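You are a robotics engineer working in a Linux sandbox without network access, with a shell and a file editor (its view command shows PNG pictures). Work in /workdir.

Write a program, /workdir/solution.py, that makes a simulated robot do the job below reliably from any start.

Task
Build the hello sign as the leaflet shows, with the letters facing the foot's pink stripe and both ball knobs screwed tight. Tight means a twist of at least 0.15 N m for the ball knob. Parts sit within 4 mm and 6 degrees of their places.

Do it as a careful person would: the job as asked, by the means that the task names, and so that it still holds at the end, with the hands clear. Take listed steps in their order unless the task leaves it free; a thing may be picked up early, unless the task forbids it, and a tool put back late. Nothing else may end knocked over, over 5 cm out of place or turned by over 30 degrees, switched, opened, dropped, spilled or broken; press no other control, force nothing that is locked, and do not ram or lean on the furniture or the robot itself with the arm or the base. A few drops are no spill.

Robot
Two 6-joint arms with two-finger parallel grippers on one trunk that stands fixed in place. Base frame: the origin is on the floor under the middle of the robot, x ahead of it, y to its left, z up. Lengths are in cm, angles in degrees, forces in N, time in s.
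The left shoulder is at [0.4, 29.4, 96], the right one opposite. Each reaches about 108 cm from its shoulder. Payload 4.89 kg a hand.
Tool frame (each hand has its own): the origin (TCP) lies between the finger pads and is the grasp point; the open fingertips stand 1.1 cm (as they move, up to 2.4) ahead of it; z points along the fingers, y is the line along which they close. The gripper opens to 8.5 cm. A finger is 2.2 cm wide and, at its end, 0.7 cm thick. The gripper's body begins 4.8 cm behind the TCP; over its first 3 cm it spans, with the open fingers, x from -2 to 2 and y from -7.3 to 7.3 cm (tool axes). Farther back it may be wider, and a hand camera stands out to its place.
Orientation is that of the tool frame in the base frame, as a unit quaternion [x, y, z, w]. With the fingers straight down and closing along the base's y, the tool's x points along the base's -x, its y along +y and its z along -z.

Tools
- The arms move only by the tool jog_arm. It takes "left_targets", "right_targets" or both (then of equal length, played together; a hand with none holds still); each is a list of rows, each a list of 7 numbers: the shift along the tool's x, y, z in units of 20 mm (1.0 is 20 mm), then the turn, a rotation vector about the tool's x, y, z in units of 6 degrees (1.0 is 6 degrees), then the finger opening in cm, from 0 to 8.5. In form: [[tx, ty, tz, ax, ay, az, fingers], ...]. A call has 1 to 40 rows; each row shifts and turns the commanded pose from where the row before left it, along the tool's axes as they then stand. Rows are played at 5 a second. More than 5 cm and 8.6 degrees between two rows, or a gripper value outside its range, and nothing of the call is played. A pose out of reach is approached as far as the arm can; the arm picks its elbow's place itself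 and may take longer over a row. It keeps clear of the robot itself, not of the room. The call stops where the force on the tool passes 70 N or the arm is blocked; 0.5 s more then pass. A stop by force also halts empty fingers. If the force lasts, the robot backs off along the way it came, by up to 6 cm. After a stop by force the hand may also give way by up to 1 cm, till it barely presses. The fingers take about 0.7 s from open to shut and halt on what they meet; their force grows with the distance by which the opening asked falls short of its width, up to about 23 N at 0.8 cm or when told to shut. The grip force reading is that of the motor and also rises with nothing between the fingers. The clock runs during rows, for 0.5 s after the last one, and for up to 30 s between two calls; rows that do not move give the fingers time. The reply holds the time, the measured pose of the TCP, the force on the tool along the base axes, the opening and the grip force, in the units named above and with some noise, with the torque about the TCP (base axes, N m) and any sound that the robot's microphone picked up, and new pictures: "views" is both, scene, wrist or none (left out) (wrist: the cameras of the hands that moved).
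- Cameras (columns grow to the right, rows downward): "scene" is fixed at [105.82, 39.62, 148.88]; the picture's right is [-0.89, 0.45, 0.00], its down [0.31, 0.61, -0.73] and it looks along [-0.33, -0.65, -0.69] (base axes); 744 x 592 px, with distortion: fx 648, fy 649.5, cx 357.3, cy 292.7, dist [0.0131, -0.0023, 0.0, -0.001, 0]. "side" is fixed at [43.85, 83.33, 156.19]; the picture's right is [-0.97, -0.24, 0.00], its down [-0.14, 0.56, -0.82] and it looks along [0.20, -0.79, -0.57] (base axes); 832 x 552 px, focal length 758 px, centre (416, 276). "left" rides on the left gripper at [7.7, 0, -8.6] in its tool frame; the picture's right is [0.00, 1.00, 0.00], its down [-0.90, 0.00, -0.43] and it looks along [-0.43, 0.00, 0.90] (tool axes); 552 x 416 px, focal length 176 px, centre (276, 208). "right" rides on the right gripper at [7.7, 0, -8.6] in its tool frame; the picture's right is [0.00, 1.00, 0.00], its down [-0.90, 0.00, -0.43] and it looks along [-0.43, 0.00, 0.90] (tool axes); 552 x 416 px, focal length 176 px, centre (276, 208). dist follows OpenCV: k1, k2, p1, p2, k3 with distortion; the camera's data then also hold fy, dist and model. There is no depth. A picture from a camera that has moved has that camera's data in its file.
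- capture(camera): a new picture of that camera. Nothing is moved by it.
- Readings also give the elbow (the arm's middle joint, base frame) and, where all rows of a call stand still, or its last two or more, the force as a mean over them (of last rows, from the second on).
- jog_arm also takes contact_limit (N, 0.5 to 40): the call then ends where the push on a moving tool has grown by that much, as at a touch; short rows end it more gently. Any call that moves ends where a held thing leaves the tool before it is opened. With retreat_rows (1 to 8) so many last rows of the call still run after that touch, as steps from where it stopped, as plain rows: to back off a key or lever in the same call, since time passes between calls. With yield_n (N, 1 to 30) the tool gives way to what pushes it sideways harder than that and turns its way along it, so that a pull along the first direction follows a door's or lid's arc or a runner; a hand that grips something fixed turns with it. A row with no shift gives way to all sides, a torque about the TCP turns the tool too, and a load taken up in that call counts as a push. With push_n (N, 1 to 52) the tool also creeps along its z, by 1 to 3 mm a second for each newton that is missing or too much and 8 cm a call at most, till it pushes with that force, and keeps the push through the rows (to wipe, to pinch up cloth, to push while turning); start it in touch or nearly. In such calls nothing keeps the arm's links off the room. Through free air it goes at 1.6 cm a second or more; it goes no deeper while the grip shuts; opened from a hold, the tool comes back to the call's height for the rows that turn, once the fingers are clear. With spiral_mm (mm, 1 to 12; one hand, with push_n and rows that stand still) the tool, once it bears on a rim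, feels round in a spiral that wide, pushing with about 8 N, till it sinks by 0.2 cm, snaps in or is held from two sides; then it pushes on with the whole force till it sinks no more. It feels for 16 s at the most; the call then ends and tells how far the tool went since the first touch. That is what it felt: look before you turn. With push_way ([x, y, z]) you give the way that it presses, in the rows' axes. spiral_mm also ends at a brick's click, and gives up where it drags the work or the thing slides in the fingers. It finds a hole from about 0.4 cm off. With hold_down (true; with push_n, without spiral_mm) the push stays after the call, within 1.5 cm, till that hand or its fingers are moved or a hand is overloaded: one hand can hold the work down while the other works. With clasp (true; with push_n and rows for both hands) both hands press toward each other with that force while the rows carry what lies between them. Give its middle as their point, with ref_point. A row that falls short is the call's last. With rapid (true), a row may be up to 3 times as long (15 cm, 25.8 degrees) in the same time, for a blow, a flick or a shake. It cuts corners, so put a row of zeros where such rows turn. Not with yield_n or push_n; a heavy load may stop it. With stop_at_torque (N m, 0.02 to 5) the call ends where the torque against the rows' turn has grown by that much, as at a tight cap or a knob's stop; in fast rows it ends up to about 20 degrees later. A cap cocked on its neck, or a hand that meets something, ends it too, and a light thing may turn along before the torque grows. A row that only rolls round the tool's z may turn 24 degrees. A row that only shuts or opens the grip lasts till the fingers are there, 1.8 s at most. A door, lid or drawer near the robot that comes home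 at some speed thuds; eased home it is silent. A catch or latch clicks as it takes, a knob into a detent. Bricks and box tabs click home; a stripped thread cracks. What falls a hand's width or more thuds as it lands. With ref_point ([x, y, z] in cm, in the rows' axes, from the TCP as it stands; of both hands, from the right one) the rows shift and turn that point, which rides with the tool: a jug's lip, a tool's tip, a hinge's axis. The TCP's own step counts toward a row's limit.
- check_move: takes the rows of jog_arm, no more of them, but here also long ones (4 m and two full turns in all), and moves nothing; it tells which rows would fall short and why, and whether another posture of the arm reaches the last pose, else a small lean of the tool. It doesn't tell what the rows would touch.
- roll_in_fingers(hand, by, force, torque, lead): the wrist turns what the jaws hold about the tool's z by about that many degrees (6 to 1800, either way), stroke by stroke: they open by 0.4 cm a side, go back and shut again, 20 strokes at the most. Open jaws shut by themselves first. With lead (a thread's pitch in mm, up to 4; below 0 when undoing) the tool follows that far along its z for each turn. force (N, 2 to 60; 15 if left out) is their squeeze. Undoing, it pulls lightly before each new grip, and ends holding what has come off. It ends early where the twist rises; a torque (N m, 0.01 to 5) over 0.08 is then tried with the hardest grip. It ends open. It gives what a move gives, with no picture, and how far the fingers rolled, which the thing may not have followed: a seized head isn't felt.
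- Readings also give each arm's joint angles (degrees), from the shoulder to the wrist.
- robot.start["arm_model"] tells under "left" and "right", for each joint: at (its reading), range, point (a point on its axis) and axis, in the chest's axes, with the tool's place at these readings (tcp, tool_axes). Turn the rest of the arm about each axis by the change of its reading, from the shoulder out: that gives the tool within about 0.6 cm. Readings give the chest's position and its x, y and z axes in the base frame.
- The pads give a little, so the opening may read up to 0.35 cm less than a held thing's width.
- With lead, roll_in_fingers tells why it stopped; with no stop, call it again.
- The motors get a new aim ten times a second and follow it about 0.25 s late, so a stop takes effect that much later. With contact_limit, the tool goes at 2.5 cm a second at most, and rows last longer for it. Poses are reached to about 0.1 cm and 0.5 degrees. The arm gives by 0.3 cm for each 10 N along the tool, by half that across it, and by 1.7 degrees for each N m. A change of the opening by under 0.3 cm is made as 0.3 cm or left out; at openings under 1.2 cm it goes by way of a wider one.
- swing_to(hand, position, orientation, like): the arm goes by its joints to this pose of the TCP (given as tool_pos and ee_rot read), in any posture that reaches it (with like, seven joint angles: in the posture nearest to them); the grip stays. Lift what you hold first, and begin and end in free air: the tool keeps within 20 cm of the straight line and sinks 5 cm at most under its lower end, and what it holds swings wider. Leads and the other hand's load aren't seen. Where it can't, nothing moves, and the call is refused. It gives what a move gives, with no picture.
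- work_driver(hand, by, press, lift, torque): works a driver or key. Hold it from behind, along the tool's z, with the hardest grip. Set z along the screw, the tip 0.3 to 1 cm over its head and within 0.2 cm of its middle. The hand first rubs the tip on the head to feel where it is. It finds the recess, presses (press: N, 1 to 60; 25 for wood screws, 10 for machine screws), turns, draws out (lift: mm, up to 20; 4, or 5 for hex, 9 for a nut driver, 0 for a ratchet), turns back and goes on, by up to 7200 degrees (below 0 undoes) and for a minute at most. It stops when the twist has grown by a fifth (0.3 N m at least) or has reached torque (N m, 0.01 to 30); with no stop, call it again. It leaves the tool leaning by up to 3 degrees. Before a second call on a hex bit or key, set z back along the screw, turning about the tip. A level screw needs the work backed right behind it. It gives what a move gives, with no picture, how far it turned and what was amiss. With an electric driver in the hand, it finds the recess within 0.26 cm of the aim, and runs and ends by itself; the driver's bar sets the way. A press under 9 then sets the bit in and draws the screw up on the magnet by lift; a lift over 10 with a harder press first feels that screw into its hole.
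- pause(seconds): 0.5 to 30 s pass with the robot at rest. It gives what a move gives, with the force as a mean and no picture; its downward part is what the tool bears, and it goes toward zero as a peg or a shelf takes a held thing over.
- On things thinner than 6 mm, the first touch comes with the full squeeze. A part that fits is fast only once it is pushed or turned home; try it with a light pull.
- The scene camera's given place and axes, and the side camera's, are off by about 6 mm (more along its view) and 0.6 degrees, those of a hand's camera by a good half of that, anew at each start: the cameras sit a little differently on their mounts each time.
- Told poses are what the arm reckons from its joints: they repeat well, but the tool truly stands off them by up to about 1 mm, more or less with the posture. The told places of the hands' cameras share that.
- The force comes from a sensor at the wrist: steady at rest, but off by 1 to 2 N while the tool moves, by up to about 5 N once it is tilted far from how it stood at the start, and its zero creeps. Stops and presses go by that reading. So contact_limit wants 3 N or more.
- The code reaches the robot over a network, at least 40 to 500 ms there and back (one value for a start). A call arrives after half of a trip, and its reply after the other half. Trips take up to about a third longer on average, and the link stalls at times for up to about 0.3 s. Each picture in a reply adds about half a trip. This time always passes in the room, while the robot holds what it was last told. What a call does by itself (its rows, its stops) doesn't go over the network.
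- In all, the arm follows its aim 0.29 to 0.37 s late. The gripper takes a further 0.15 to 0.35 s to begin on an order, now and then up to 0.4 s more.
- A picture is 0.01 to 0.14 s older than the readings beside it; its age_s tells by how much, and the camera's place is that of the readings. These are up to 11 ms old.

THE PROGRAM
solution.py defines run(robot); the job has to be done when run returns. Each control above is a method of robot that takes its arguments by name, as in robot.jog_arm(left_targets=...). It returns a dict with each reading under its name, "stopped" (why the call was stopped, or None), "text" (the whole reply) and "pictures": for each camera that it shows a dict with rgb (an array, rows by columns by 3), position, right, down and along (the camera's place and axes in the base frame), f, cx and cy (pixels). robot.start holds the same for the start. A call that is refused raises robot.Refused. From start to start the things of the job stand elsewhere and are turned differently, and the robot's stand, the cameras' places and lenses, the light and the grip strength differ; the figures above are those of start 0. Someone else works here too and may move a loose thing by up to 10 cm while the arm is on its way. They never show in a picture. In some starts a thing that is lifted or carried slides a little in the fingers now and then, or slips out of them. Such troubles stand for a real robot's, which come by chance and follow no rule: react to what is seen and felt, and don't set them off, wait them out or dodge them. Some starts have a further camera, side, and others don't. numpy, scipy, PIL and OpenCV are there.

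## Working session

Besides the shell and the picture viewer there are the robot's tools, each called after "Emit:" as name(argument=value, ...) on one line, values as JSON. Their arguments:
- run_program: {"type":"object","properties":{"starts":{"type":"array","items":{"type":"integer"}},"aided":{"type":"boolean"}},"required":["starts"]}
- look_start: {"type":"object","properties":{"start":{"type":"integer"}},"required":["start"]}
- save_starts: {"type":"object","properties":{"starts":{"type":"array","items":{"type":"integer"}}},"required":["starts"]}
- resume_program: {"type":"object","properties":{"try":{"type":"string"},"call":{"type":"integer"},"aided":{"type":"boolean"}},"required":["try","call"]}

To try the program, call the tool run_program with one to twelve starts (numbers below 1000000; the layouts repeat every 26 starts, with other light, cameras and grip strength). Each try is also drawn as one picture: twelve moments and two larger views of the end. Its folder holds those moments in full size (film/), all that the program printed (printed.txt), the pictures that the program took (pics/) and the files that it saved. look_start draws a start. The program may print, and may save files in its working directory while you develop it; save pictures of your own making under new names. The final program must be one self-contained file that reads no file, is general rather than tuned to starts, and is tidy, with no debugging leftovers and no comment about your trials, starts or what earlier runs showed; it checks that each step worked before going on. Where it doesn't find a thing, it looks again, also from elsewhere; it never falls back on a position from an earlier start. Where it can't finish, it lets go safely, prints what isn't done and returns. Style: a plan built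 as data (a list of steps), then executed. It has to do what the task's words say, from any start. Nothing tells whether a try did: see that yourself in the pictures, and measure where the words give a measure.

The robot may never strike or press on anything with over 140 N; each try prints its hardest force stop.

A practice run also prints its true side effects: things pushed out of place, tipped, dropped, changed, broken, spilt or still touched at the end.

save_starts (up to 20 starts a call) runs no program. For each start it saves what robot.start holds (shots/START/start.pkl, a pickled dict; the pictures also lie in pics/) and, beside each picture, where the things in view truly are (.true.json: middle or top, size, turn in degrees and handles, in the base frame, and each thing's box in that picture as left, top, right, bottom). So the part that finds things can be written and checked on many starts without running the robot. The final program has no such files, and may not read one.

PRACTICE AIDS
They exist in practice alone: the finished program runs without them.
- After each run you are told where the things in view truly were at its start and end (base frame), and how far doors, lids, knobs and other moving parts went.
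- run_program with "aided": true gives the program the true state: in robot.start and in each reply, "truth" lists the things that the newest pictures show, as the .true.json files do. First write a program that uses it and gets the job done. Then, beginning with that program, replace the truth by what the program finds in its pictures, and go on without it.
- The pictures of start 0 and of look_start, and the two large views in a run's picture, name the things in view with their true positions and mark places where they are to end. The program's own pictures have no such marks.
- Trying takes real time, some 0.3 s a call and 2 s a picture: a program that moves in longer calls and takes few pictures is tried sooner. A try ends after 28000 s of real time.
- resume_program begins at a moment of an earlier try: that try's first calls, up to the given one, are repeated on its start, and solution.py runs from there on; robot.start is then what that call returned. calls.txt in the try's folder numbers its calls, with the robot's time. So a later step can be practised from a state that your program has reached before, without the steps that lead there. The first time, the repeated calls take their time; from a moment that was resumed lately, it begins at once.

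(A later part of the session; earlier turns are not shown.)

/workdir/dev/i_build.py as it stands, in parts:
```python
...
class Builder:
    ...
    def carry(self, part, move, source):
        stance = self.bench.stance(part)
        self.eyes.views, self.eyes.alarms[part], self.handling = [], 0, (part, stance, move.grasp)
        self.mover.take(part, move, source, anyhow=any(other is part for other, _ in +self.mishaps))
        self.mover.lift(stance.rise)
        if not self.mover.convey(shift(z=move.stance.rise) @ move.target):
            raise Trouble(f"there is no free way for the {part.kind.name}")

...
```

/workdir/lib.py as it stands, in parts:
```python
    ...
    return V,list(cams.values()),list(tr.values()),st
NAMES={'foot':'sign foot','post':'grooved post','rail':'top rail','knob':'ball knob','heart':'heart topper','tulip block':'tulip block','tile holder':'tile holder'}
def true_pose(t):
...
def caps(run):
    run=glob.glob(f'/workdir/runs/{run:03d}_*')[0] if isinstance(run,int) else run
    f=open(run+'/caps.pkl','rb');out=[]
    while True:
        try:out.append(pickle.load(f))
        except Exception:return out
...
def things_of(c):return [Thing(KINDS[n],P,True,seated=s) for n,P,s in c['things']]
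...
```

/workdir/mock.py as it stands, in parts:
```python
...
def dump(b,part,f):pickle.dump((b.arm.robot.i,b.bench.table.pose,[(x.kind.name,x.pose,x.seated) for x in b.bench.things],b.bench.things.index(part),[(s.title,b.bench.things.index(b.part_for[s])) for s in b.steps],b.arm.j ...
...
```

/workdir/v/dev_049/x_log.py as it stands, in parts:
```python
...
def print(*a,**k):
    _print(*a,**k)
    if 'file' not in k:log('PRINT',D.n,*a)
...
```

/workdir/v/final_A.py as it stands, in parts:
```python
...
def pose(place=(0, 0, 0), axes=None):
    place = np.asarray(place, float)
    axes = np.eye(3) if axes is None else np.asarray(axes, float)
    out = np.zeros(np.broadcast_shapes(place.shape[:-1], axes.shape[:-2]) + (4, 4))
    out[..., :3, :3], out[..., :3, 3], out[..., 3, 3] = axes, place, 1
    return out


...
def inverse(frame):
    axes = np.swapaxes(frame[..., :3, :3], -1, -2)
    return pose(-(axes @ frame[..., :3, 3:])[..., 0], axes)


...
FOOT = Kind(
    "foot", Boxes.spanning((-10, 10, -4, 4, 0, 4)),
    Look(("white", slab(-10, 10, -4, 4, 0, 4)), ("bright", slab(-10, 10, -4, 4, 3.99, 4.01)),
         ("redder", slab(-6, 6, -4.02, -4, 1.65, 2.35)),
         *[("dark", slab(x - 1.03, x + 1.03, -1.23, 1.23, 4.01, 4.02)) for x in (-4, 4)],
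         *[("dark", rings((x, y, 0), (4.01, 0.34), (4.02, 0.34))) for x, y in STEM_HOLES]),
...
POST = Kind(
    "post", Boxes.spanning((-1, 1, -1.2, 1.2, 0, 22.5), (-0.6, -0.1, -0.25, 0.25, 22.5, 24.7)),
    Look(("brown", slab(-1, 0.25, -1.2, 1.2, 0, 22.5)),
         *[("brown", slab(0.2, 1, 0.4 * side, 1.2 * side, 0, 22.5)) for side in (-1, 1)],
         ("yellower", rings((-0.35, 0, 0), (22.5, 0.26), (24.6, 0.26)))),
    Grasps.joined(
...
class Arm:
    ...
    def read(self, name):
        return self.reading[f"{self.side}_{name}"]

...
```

```bash
cd /workdir && sed -n '/^POSTS/,$p' runs/051_start1020/log.txt | grep -v "follow\|capture" | sed 's/np.float64//g' | cut -c1-420 | head -75; ls runs/051_start1020/*.pkl
```

```text
POSTS [{'name': 'grooved post', 'centre': [77.9, -20.7, 87.0], 'size': [2.0, 2.4, 24.7], 'yaw': -78.0, 'tilt': 0, 'foot_top_z': [74.6, 99.3]}, {'name': 'grooved post', 'centre': [79.6, -28.6, 87.0], 'size': [2.0, 2.4, 24.7], 'yaw': 103.0, 'tilt': 0, 'foot_top_z': [74.6, 99.3]}] [array([ 4.13, -0.5 , 25.15]), array([-4.4 ,  0.05, 25.2 ])]
  388 jog_arm stay<grip<approach<reach_for 3  875.6 [71.8, -30.09, 94.45] [1.0, -0.6, 0.4] 3.81 
REFIT 393 check_bench rail True like 133 0.91 moved 0.07 0.1 | err [-0.02 -0.11 -0.  ] yaw -0 tilt 0/0 -> err [-0.04 -0.04 -0.  ] yaw -0 tilt 0/0
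CARRY 393 rail last cost 2.7 g 33 2.6 slants 15 15 wider 0.0 to [ 78.78 -24.71  97.7 ]
  394 jog_arm line<take<carry 3 {'contact_limit': 8} 891.8 [74.35, -51.84, 76.78] [-0.1, 0.4, 0.5] 3.81 
  395 jog_arm stay<grip<take<carry 3  894.0 [74.34, -51.83, 76.77] [-0.2, 0.5, 1.0] 2.61 
  396 jog_arm line<lift<carry 1  895.2 [74.32, -51.84, 77.77] [0.5, 0.1, -0.1] 2.61 
  397 jog_arm line<lift<convey<carry 2  896.7 [74.29, -51.84, 80.16] [0.3, 0.0, -0.5] 2.61 
  400 jog_arm line<lower<convey<carry 5 {'contact_limit': 3} 904.6 [78.76, -24.43, 103.11] [-0.5, 0.4, -0.2] 2.61 
REFIT 402 sight_held rail True like 103 0.80 moved 0.09 1.3 | err [ 0.01  0.03 -0.07] yaw 180 tilt 0/1 -> err [ 0.06  0.04 -0.01] yaw 180 tilt 1/1
REFIT 402 sight foot True like 317 0.59 moved 0.02 0.0 | err [-0.02 -0.01  0.  ] yaw -0 tilt 0/0 -> err [-0.03  0.01  0.  ] yaw -0 tilt 0/0
REFIT 402 sight post False like 32 0.27 moved 0.00 0.0 | err [-0.22  0.08 -0.2 ] yaw -0 tilt 1/0 -> err [-0.22  0.08 -0.2 ] yaw -0 tilt 1/0
REFIT 402 sight post True like 87 0.81 moved 0.01 0.4 | err [ 0.02 -0.08 -0.15] yaw 1 tilt 0/0 -> err [ 0.02 -0.14 -0.15] yaw 0 tilt 0/0
  403 jog_arm feel_in<enter<put<build_in 2  907.3 [78.43, -24.38, 102.6] [0.0, 0.4, -0.1] 2.61 
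  404 jog_arm line<lower<feel_in<enter<put 10 {'contact_limit': 3} 909.7 [78.43, -24.42, 101.95] [-0.2, 0.2, 0.6] 2.61 stopped in row 8 (right hand): the force on the tool changed by as much as was asked; the commanded pose now lies on the row's line, as far along as the tool got
  405 jog_arm feel_in<enter<put<build_in 3  911.3 [78.39, -24.17, 102.58] [-0.5, -0.1, -0.7] 2.61 
  406 jog_arm line<lower<feel_in<enter<put 10 {'contact_limit': 3} 913.8 [78.35, -24.21, 101.95] [-0.3, 0.1, 0.9] 2.61 stopped in row 8 (right hand): the force on the tool changed by as much as was asked; the commanded pose now lies on the row's line, as far along as the tool got
  407 jog_arm feel_in<enter<put<build_in 3  915.4 [78.57, -24.53, 102.56] [-0.6, 0.1, -0.3] 2.61 
  408 jog_arm line<lower<feel_in<enter<put 10 {'contact_limit': 3} 917.5 [78.55, -24.62, 102.14] [-0.4, 0.4, -0.4] 2.61 stopped in row 6 (right hand): the force on the tool changed by as much as was asked; the commanded pose now lies on the row's line, as far along as the tool got
  409 jog_arm feel_in<enter<put<build_in 3  919.1 [78.45, -24.39, 102.63] [-0.1, -0.2, 0.1] 2.61 
  410 jog_arm line<lower<feel_in<enter<put 10 {'contact_limit': 3} 921.5 [78.47, -24.38, 101.94] [-0.2, -0.4, 0.5] 2.61 stopped in row 8 (right hand): the force on the tool changed by as much as was asked; the commanded pose now lies on the row's line, as far along as the tool got
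  411 jog_arm feel_in<enter<put<build_in 3  923.1 [78.46, -24.36, 102.62] [-0.4, 0.2, -0.5] 2.61 
  412 jog_arm line<lower<feel_in<enter<put 10 {'contact_limit': 3} 925.6 [78.49, -24.42, 101.97] [-0.4, 0.1, 0.6] 2.61 stopped in row 8 (right hand): the force on the tool changed by as much as was asked; the commanded pose now lies on the row's line, as far along as the tool got
  413 jog_arm feel_in<enter<put<build_in 1  926.8 [78.47, -24.41, 102.56] [-0.2, 0.0, -0.6] 2.61 
REFIT 415 sight_held rail True like 103 0.83 moved 0.03 0.3 | err [0.05 0.01 0.05] yaw 180 tilt 0/2 -> err [0.07 0.01 0.02] yaw 180 tilt 0/2
REFIT 415 sight foot True like 284 0.63 moved 0.02 0.1 | err [-0.03  0.01  0.  ] yaw -0 tilt 0/0 -> err [-0.02 -0.    0.  ] yaw -0 tilt 0/0
REFIT 415 sight post False like 33 0.20 moved 0.00 0.0 | err [-0.32  0.07 -0.2 ] yaw -1 tilt 1/0 -> err [-0.32  0.07 -0.2 ] yaw -1 tilt 1/0
REFIT 415 sight post True like 84 0.77 moved 0.00 0.2 | err [ 0.04 -0.15 -0.15] yaw 0 tilt 0/0 -> err [ 0.03 -0.18 -0.15] yaw 0 tilt 0/0
  416 jog_arm feel_in<enter<put<build_in 2  929.6 [78.42, -24.41, 102.64] [-0.1, 0.5, -0.7] 2.61 
  417 jog_arm line<lower<feel_in<enter<put 10 {'contact_limit': 4} 932.2 [78.41, -24.46, 101.92] [-0.4, 0.2, 1.0] 2.61 stopped in row 9 (right hand): the force on the tool changed by as much as was asked; the commanded pose now lies on the row's line, as far along as the tool got
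  418 jog_arm feel_in<enter<put<build_in 3  933.8 [78.49, -24.15, 102.62] [-0.2, 0.3, -0.5] 2.61 
  419 jog_arm line<lower<feel_in<enter<put 10 {'contact_limit': 4} 936.4 [78.38, -24.27, 101.88] [0.1, 0.0, 1.3] 2.61 stopped in row 9 (right hand): the force on the tool changed by as much as was asked; the commanded pose now lies on the row's line, as far along as the tool got
  420 jog_arm feel_in<enter<put<build_in 3  938.0 [78.48, -24.61, 102.67] [-0.5, -0.1, -0.7] 2.61 
  421 jog_arm line<lower<feel_in<enter<put 10 {'contact_limit': 4} 940.6 [78.5, -24.6, 101.91] [-0.3, 0.0, 0.3] 2.61 stopped in row 9 (right hand): the force on the tool changed by as much as was asked; the commanded pose now lies on the row's line, as far along as the tool got
  422 jog_arm feel_in<enter<put<build_in 3  942.2 [78.41, -24.44, 102.63] [0.0, 0.1, -0.1] 2.61 
  423 jog_arm line<lower<feel_in<enter<put 10 {'contact_limit': 4} 945.0 [78.47, -24.46, 101.9] [-0.2, 0.4, 0.2] 2.61 stopped in row 9 (right hand): the force on the tool changed by as much as was asked; the commanded pose now lies on the row's line, as far along as the tool got
  424 jog_arm feel_in<enter<put<build_in 3  946.6 [78.43, -24.46, 102.65] [-0.4, -0.2, -0.2] 2.61 
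  425 jog_arm line<lower<feel_in<enter<put 10 {'contact_limit': 4} 949.3 [78.43, -24.36, 101.91] [-0.6, 0.0, -0.2] 2.61 stopped in row 9 (right hand): the force on the tool changed by as much as was asked; the commanded pose now lies on the row's line, as far along as the tool got
  426 jog_arm feel_in<enter<put<build_in 3  950.9 [78.31, -24.34, 102.66] [-0.1, 0.2, -0.5] 2.61 
  427 jog_arm line<lower<feel_in<enter<put 10 {'contact_limit': 4} 953.5 [78.29, -24.46, 101.92] [-0.5, 0.2, 0.3] 2.61 stopped in row 8 (right hand): the force on the tool changed by as much as was asked; the commanded pose now lies on the row's line, as far along as the tool got
  428 jog_arm feel_in<enter<put<build_in 3  955.0 [78.58, -24.5, 102.66] [-0.2, 0.3, -0.3] 2.61 
  429 jog_arm line<lower<feel_in<enter<put 10 {'contact_limit': 4} 957.8 [78.71, -24.47, 101.88] [-0.5, 0.2, 0.5] 2.61 stopped in row 9 (right hand): the force on the tool changed by as much as was asked; the commanded pose now lies on the row's line, as far along as the tool got
  430 jog_arm feel_in<enter<put<build_in 3  959.4 [78.28, -24.56, 102.64] [-0.1, 0.4, -0.6] 2.61 
  431 jog_arm line<lower<feel_in<enter<put 10 {'contact_limit': 4} 962.2 [78.3, -24.57, 101.89] [-0.2, 0.2, -0.1] 2.61 stopped in row 9 (right hand): the force on the tool changed by as much as was asked; the commanded pose now lies on the row's line, as far along as the tool got
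  432 jog_arm feel_in<enter<put<build_in 3  963.8 [78.53, -24.27, 102.6] [-0.4, 0.2, -0.6] 2.61 
  433 jog_arm line<lower<feel_in<enter<put 10 {'contact_limit': 4} 966.5 [78.63, -24.32, 101.9] [-0.5, 0.2, 0.2] 2.61 stopped in row 9 (right hand): the force on the tool changed by as much as was asked; the commanded pose now lies on the row's line, as far along as the tool got
  434 jog_arm feel_in<enter<put<build_in 3  968.2 [78.42, -24.41, 102.62] [-0.1, 0.1, -0.6] 2.61 
  435 jog_arm line<lower<feel_in<enter<put 10 {'contact_limit': 4} 970.3 [78.42, -24.4, 102.19] [-0.3, 0.2, 0.7] 2.61 stopped in row 6 (right hand): the force on the tool changed by as much as was asked; the commanded pose now lies on the row's line, as far along as the tool got
  436 jog_arm feel_in<enter<put<build_in 3  972.0 [78.44, -24.51, 102.62] [-0.3, 0.6, -0.1] 2.61 
  437 jog_arm line<lower<feel_in<enter<put 10 {'contact_limit': 4} 974.7 [78.48, -24.42, 101.9] [0.0, 0.0, 0.0] 2.61 stopped in row 9 (right hand): the force on the tool changed by as much as was asked; the commanded pose now lies on the row's line, as far along as the tool got
  438 jog_arm feel_in<enter<put<build_in 3  976.3 [78.38, -24.0, 102.7] [0.0, 0.3, -0.3] 2.61 
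  439 jog_arm line<lower<feel_in<enter<put 10 {'contact_limit': 4} 978.5 [78.4, -23.98, 102.18] [-0.1, -0.1, 0.3] 2.61 stopped in row 7 (right hand): the force on the tool changed by as much as was asked; the commanded pose now lies on the row's line, as far along as the tool got
  440 jog_arm feel_in<enter<put<build_in 3  980.1 [78.28, -24.83, 102.59] [0.1, 0.4, -0.5] 2.61 
  441 jog_arm line<lower<feel_in<enter<put 10 {'contact_limit': 4} 982.2 [78.29, -24.77, 102.18] [-0.2, 0.1, 0.2] 2.61 stopped in row 7 (right hand): the force on the tool changed by as much as was asked; the commanded pose now lies on the row's line, as far along as the tool got
  442 jog_arm feel_in<enter<put<build_in 3  983.9 [78.76, -24.22, 102.61] [-0.5, -0.1, -0.5] 2.61 
  443 jog_arm line<lower<feel_in<enter<put 10 {'contact_limit': 4} 986.2 [78.78, -24.21, 102.19] [-0.5, 0.0, 0.3] 2.61 stopped in row 7 (right hand): the force on the tool changed by as much as was asked; the commanded pose now lies on the row's line, as far along as the tool got
  444 jog_arm feel_in<enter<put<build_in 3  987.8 [78.03, -24.52, 102.65] [0.3, 0.2, 0.2] 2.61 
  445 jog_arm line<lower<feel_in<enter<put 10 {'contact_limit': 4} 990.1 [78.05, -24.47, 102.13] [0.1, 0.0, 0.6] 2.61 stopped in row 7 (right hand): the force on the tool changed by as much as was asked; the commanded pose now lies on the row's line, as far along as the tool got
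  446 jog_arm feel_in<enter<put<build_in 3  991.8 [78.77, -24.65, 102.66] [-0.3, 0.2, -0.5] 2.61 
  447 jog_arm line<lower<feel_in<enter<put 10 {'contact_limit': 4} 993.8 [78.85, -24.56, 102.13] [0.2, 0.0, 0.4] 2.61 stopped in row 6 (right hand): the force on the tool changed by as much as was asked; the commanded pose now lies on the row's line, as far along as the tool got
  448 jog_arm feel_in<enter<put<build_in 3  995.4 [78.22, -24.17, 102.68] [0.3, 0.3, 0.2] 2.61 
  449 jog_arm line<lower<feel_in<enter<put 10 {'contact_limit': 4} 997.7 [78.2, -24.07, 102.13] [0.1, 0.6, 1.4] 2.61 stopped in row 7 (right hand): the force on the tool changed by as much as was asked; the commanded pose now lies on the row's line, as far along as the tool got
  450 jog_arm feel_in<enter<put<build_in 3  999.3 [78.44, -24.9, 102.63] [-0.3, 0.3, -0.7] 2.61 
  451 jog_arm line<lower<feel_in<enter<put 10 {'contact_limit': 4} 1001.6 [78.51, -24.79, 102.09] [-0.6, -0.1, 0.0] 2.61 stopped in row 7 (right hand): the force on the tool changed by as much as was asked; the commanded pose now lies on the row's line, as far along as the tool got
  452 jog_arm feel_in<enter<put<build_in 3  1003.2 [78.6, -24.06, 102.65] [-0.2, 0.1, -0.1] 2.61 
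  453 jog_arm line<lower<feel_in<enter<put 10 {'contact_limit': 4} 1005.8 [78.63, -24.05, 102.04] [-0.6, -0.2, 0.3] 2.61 stopped in row 8 (right hand): the force on the tool changed by as much as was asked; the commanded pose now lies on the row's line, as far along as the tool got
  454 jog_arm feel_in<enter<put<build_in 1  1007.1 [78.61, -24.11, 102.64] [-0.2, 0.2, -0.9] 2.61 
  455 jog_arm line<lift<free_hand<give_up<run 1  1008.4 [78.64, -24.09, 103.62] [-0.2, 0.1, -0.8] 2.61 
  456 jog_arm line<lift<convey<free_hand<give_up 2  1009.9 [78.58, -24.08, 106.07] [-0.3, 0.5, -0.6] 2.61 
  459 jog_arm line<lower<convey<free_hand<give_up 5 {'contact_limit': 3} 1018.1 [85.61, -51.03, 77.76] [0.0, 0.4, -0.5] 2.61 
  460 jog_arm line<lower<set_down<put<free_hand 5 {'contact_limit': 3.5} 1020.2 [85.61, -51.15, 76.7] [0.3, 0.3, 0.8] 2.61 stopped in row 5 (right hand): the force on the tool changed by as much as was asked; the commanded pose now lies on the row's line, as far along as the tool got
  461 jog_arm stay<grip<release<set_down<put 3  1022.2 [85.61, -51.15, 76.7] [0.3, 0.2, -0.1] 3.81 
  462 jog_arm line<release<set_down<put<free_hand 3  1023.8 [86.24, -49.99, 81.03] [0.0, 0.4, -0.1] 3.81 
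PRINT 464 Not done: put on the top rail; screw on the left knob; screw on the right knob; plug in the heart; plug in the yellow tulip; plug in the red tulip; plug in the purple tulip; draw the hand back
PRINT 465 FINAL post 0.06/0/0, post 0.06/0/0, O 0.08/1/0, L 0.02/1/0, L 0.02/1/0, E 0.02/1/0, H 0.02/1/0, rail 35.92/43/0, knob 32.43/0/75, knob 27.59/0/75, heart 38.82/13/0, yellow 22.37/0/0, red 25.64/0/0, purple 17.19/0/0
runs/051_start1020/caps.pkl
runs/051_start1020/start.pkl
runs/051_start1020/state110.pkl
runs/051_start1020/state161.pkl
runs/051_start1020/state262.pkl
runs/051_start1020/state287.pkl
runs/051_start1020/state312.pkl
runs/051_start1020/state357.pkl
runs/051_start1020/state387.pkl
runs/051_start1020/state44.pkl
runs/051_start1020/state60.pkl
```

```bash
cd /workdir && grep "REFIT.* post " runs/051_start1020/log.txt | tail -22 | cut -c1-170; cat > t103.py <<'EOF'
exec(open('lib.py').read())
R=[]
for d in sorted(glob.glob('runs/04[2-7]_start*')+glob.glob('runs/051*')):
    try:C=caps(d)
    except Exception:continue
    for a,c in zip(C,C[1:]):
        if not a['held'] or a['cam']!='scene' or not a['who'].startswith('sight_held'):continue
        k=a['things'][a['held'][0]][0]
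        if not('letter' in k or k in('rail','knob')):continue
        T=things_of(c);F=[t for t in T if t.kind is FOOT][0].pose;tf=[t for t in a['truth'] if t['name']=='sign foot'];tp=[t for t in a['truth'] if 'post' in t['name']]
        if not tf or len(tp)<2:continue
        TF=pose((*tf[0]['centre'][:2],74))@pose(axes=F[:3,:3])
        for p in T:
            if p.kind is POST and p.seated:
                m=carry(p.pose,[(0,0,12.35)])[0];t=min(tp,key=lambda t:np.linalg.norm(t['centre']-m))
                b=carry(inverse(F),[m])[0];tr=carry(inverse(TF),[t['centre']])[0];s=np.sign(b[0]);top=carry(inverse(F)@p.pose,[(0,0,22.5)])[0]
                R.append((['letter','rail','knob'].index(k.split()[0]),s*b[0]-4,b[1],s*tr[0]-4,tr[1],s*top[0]-4,top[1],top[2]-23.1))
R=np.array(R);pickle.dump(R,open('v/posts.pkl','wb'))
for k in range(3):
    r=R[R[:,0]==k];print(k,len(r),'mean',r[:,1:].mean(0),'sd',r[:,1:].std(0),'corr %.2f %.2f'%(np.corrcoef(r[:,1],r[:,3])[0,1],np.corrcoef(r[:,2],r[:,4])[0,1]),'sd(err)',(r[:,1:3]-r[:,3:5]).std(0),'max true',abs(r[:,3:5]).max(0),'max top',abs(r[:,5:]).max(0))
EOF
python3 t103.py
```

```text
REFIT 133 sight_held post True like 127 0.83 moved 0.08 0.5 | err [ 0.07 -0.02  0.08] yaw -0 tilt 0/0 -> err [ 0.13 -0.03  0.09] yaw -0 tilt 1/0
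REFIT 145 check_bench post True like 130 0.70 moved 0.01 1.2 | err [ 0.07 -0.02 -0.05] yaw -0 tilt 0/0 -> err [ 0.08 -0.02 -0.05] yaw -2 tilt 0/0
REFIT 153 sight_held post True like 108 0.74 moved 0.12 0.2 | err [-0.04 -0.04  0.04] yaw -0 tilt 0/0 -> err [ 0.02  0.   -0.04] yaw -0 tilt 0/0
REFIT 161 confirm post True like 60 0.87 moved 0.17 0.4 | err [ 0.07 -0.02 -0.05] yaw -0 tilt 0/0 -> err [ 0.04  0.02 -0.2 ] yaw -1 tilt 0/0
REFIT 192 sight post True like 40 0.79 moved 0.04 1.4 | err [ 0.03  0.05 -0.2 ] yaw -1 tilt 0/0 -> err [-0.23  0.06 -0.2 ] yaw -1 tilt 1/0
REFIT 192 sight post True like 144 0.75 moved 0.01 0.1 | err [ 0.11 -0.02 -0.15] yaw -0 tilt 0/0 -> err [ 0.12 -0.02 -0.15] yaw -0 tilt 0/0
REFIT 205 sight post True like 38 0.85 moved 0.00 0.2 | err [-0.21  0.04 -0.2 ] yaw -1 tilt 1/0 -> err [-0.25  0.04 -0.2 ] yaw -1 tilt 1/0
REFIT 205 sight post True like 143 0.74 moved 0.00 0.1 | err [ 0.04 -0.04 -0.15] yaw -0 tilt 0/0 -> err [ 0.04 -0.06 -0.15] yaw -0 tilt 0/0
REFIT 250 sight post True like 90 0.66 moved 0.04 1.7 | err [-0.26  0.05 -0.2 ] yaw -1 tilt 1/0 -> err [ 0.06  0.03 -0.2 ] yaw -0 tilt 0/0
REFIT 250 sight post True like 92 0.73 moved 0.01 0.1 | err [ 0.02 -0.04 -0.15] yaw 1 tilt 0/0 -> err [ 0.04 -0.05 -0.15] yaw 1 tilt 0/0
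REFIT 278 sight post True like 92 0.72 moved 0.00 0.1 | err [ 0.05  0.02 -0.2 ] yaw -1 tilt 0/0 -> err [ 0.05  0.04 -0.2 ] yaw -0 tilt 0/0
REFIT 278 sight post True like 92 0.63 moved 0.00 0.1 | err [ 0.04 -0.06 -0.15] yaw 1 tilt 0/0 -> err [ 0.03 -0.07 -0.15] yaw 1 tilt 0/0
REFIT 302 sight post True like 92 0.71 moved 0.00 0.1 | err [ 0.06  0.03 -0.2 ] yaw -0 tilt 0/0 -> err [ 0.06  0.04 -0.2 ] yaw -0 tilt 0/0
REFIT 302 sight post True like 92 0.69 moved 0.00 0.1 | err [ 0.04 -0.18 -0.15] yaw -0 tilt 0/0 -> err [ 0.02 -0.19 -0.15] yaw -0 tilt 0/0
REFIT 342 sight post True like 38 0.40 moved 0.03 1.3 | err [ 0.05  0.05 -0.2 ] yaw -0 tilt 0/0 -> err [-0.19  0.06 -0.2 ] yaw -0 tilt 1/0
REFIT 342 sight post True like 142 0.81 moved 0.00 0.1 | err [ 0.01 -0.08 -0.15] yaw -0 tilt 0/0 -> err [ 0.03 -0.07 -0.15] yaw -0 tilt 0/0
REFIT 372 sight post True like 37 0.34 moved 0.00 0.1 | err [-0.29  0.06 -0.2 ] yaw -0 tilt 1/0 -> err [-0.31  0.06 -0.2 ] yaw -0 tilt 1/0
REFIT 372 sight post True like 143 0.80 moved 0.01 0.4 | err [ 0.02 -0.16 -0.15] yaw 1 tilt 0/0 -> err [ 0.02 -0.1  -0.15] yaw 1 tilt 0/0
REFIT 402 sight post False like 32 0.27 moved 0.00 0.0 | err [-0.22  0.08 -0.2 ] yaw -0 tilt 1/0 -> err [-0.22  0.08 -0.2 ] yaw -0 tilt 1/0
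REFIT 402 sight post True like 87 0.81 moved 0.01 0.4 | err [ 0.02 -0.08 -0.15] yaw 1 tilt 0/0 -> err [ 0.02 -0.14 -0.15] yaw 0 tilt 0/0
REFIT 415 sight post False like 33 0.20 moved 0.00 0.0 | err [-0.32  0.07 -0.2 ] yaw -1 tilt 1/0 -> err [-0.32  0.07 -0.2 ] yaw -1 tilt 1/0
REFIT 415 sight post True like 84 0.77 moved 0.00 0.2 | err [ 0.04 -0.15 -0.15] yaw 0 tilt 0/0 -> err [ 0.03 -0.18 -0.15] yaw 0 tilt 0/0
0 252 mean [-0.02 -0.01  0.01 -0.01 -0.02 -0.02 -0.15] sd [0.06 0.05 0.05 0.1  0.1  0.1  0.07] corr 0.58 0.25 sd(err) [0.05 0.1 ] max true [0.22 0.77] max top [0.44 0.56 0.3 ]
1 44 mean [-0.02 -0.02  0.01 -0.02 -0.03 -0.03 -0.15] sd [0.06 0.05 0.05 0.04 0.1  0.1  0.07] corr 0.34 0.23 sd(err) [0.06 0.06] max true [0.11 0.12] max top [0.33 0.46 0.3 ]
2 88 mean [-0.03 -0.01  0.01 -0.01 -0.04 -0.01 -0.15] sd [0.05 0.07 0.05 0.06 0.09 0.13 0.07] corr 0.15 0.49 sd(err) [0.06 0.06] max true [0.19 0.18] max top [0.28 0.39 0.3 ]
```

```bash
cd /workdir && md5sum solution.py v/final_A.py && wc -l dev/*.py | grep -v x_resume && cat mkd.sh
```

```text
5c1cd0e7a341fd8d7cab57a85cb3ef28  solution.py
5c1cd0e7a341fd8d7cab57a85cb3ef28  v/final_A.py
   183 dev/a_geom.py
    96 dev/b_arm.py
   272 dev/c_kit.py
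   301 dev/d_plan.py
    86 dev/e_arm.py
   464 dev/f_see.py
   237 dev/g_bench.py
   203 dev/h_eyes.py
   465 dev/i_build.py
    24 dev/x1.py
    15 dev/x10.py
    22 dev/x11.py
    38 dev/x2.py
    26 dev/x3.py
    19 dev/x4.py
    27 dev/x5.py
    18 dev/x6.py
    13 dev/x7.py
     9 dev/x8.py
     5 dev/x9.py
    60 dev/x_base.py
    99 dev/x_lab.py
    88 dev/x_log.py
    34 dev/x_t1.py
    30 dev/x_t2.py
    30 dev/x_t2b.py
    26 dev/x_t3.py
    21 dev/x_t4.py
     7 dev/x_t5.py
    28 dev/x_truth.py
  2961 total
#!/bin/bash
./mk.sh a_geom.py b_arm.py c_kit.py d_plan.py e_arm.py f_see.py g_bench.py h_eyes.py i_build.py "$@"
```

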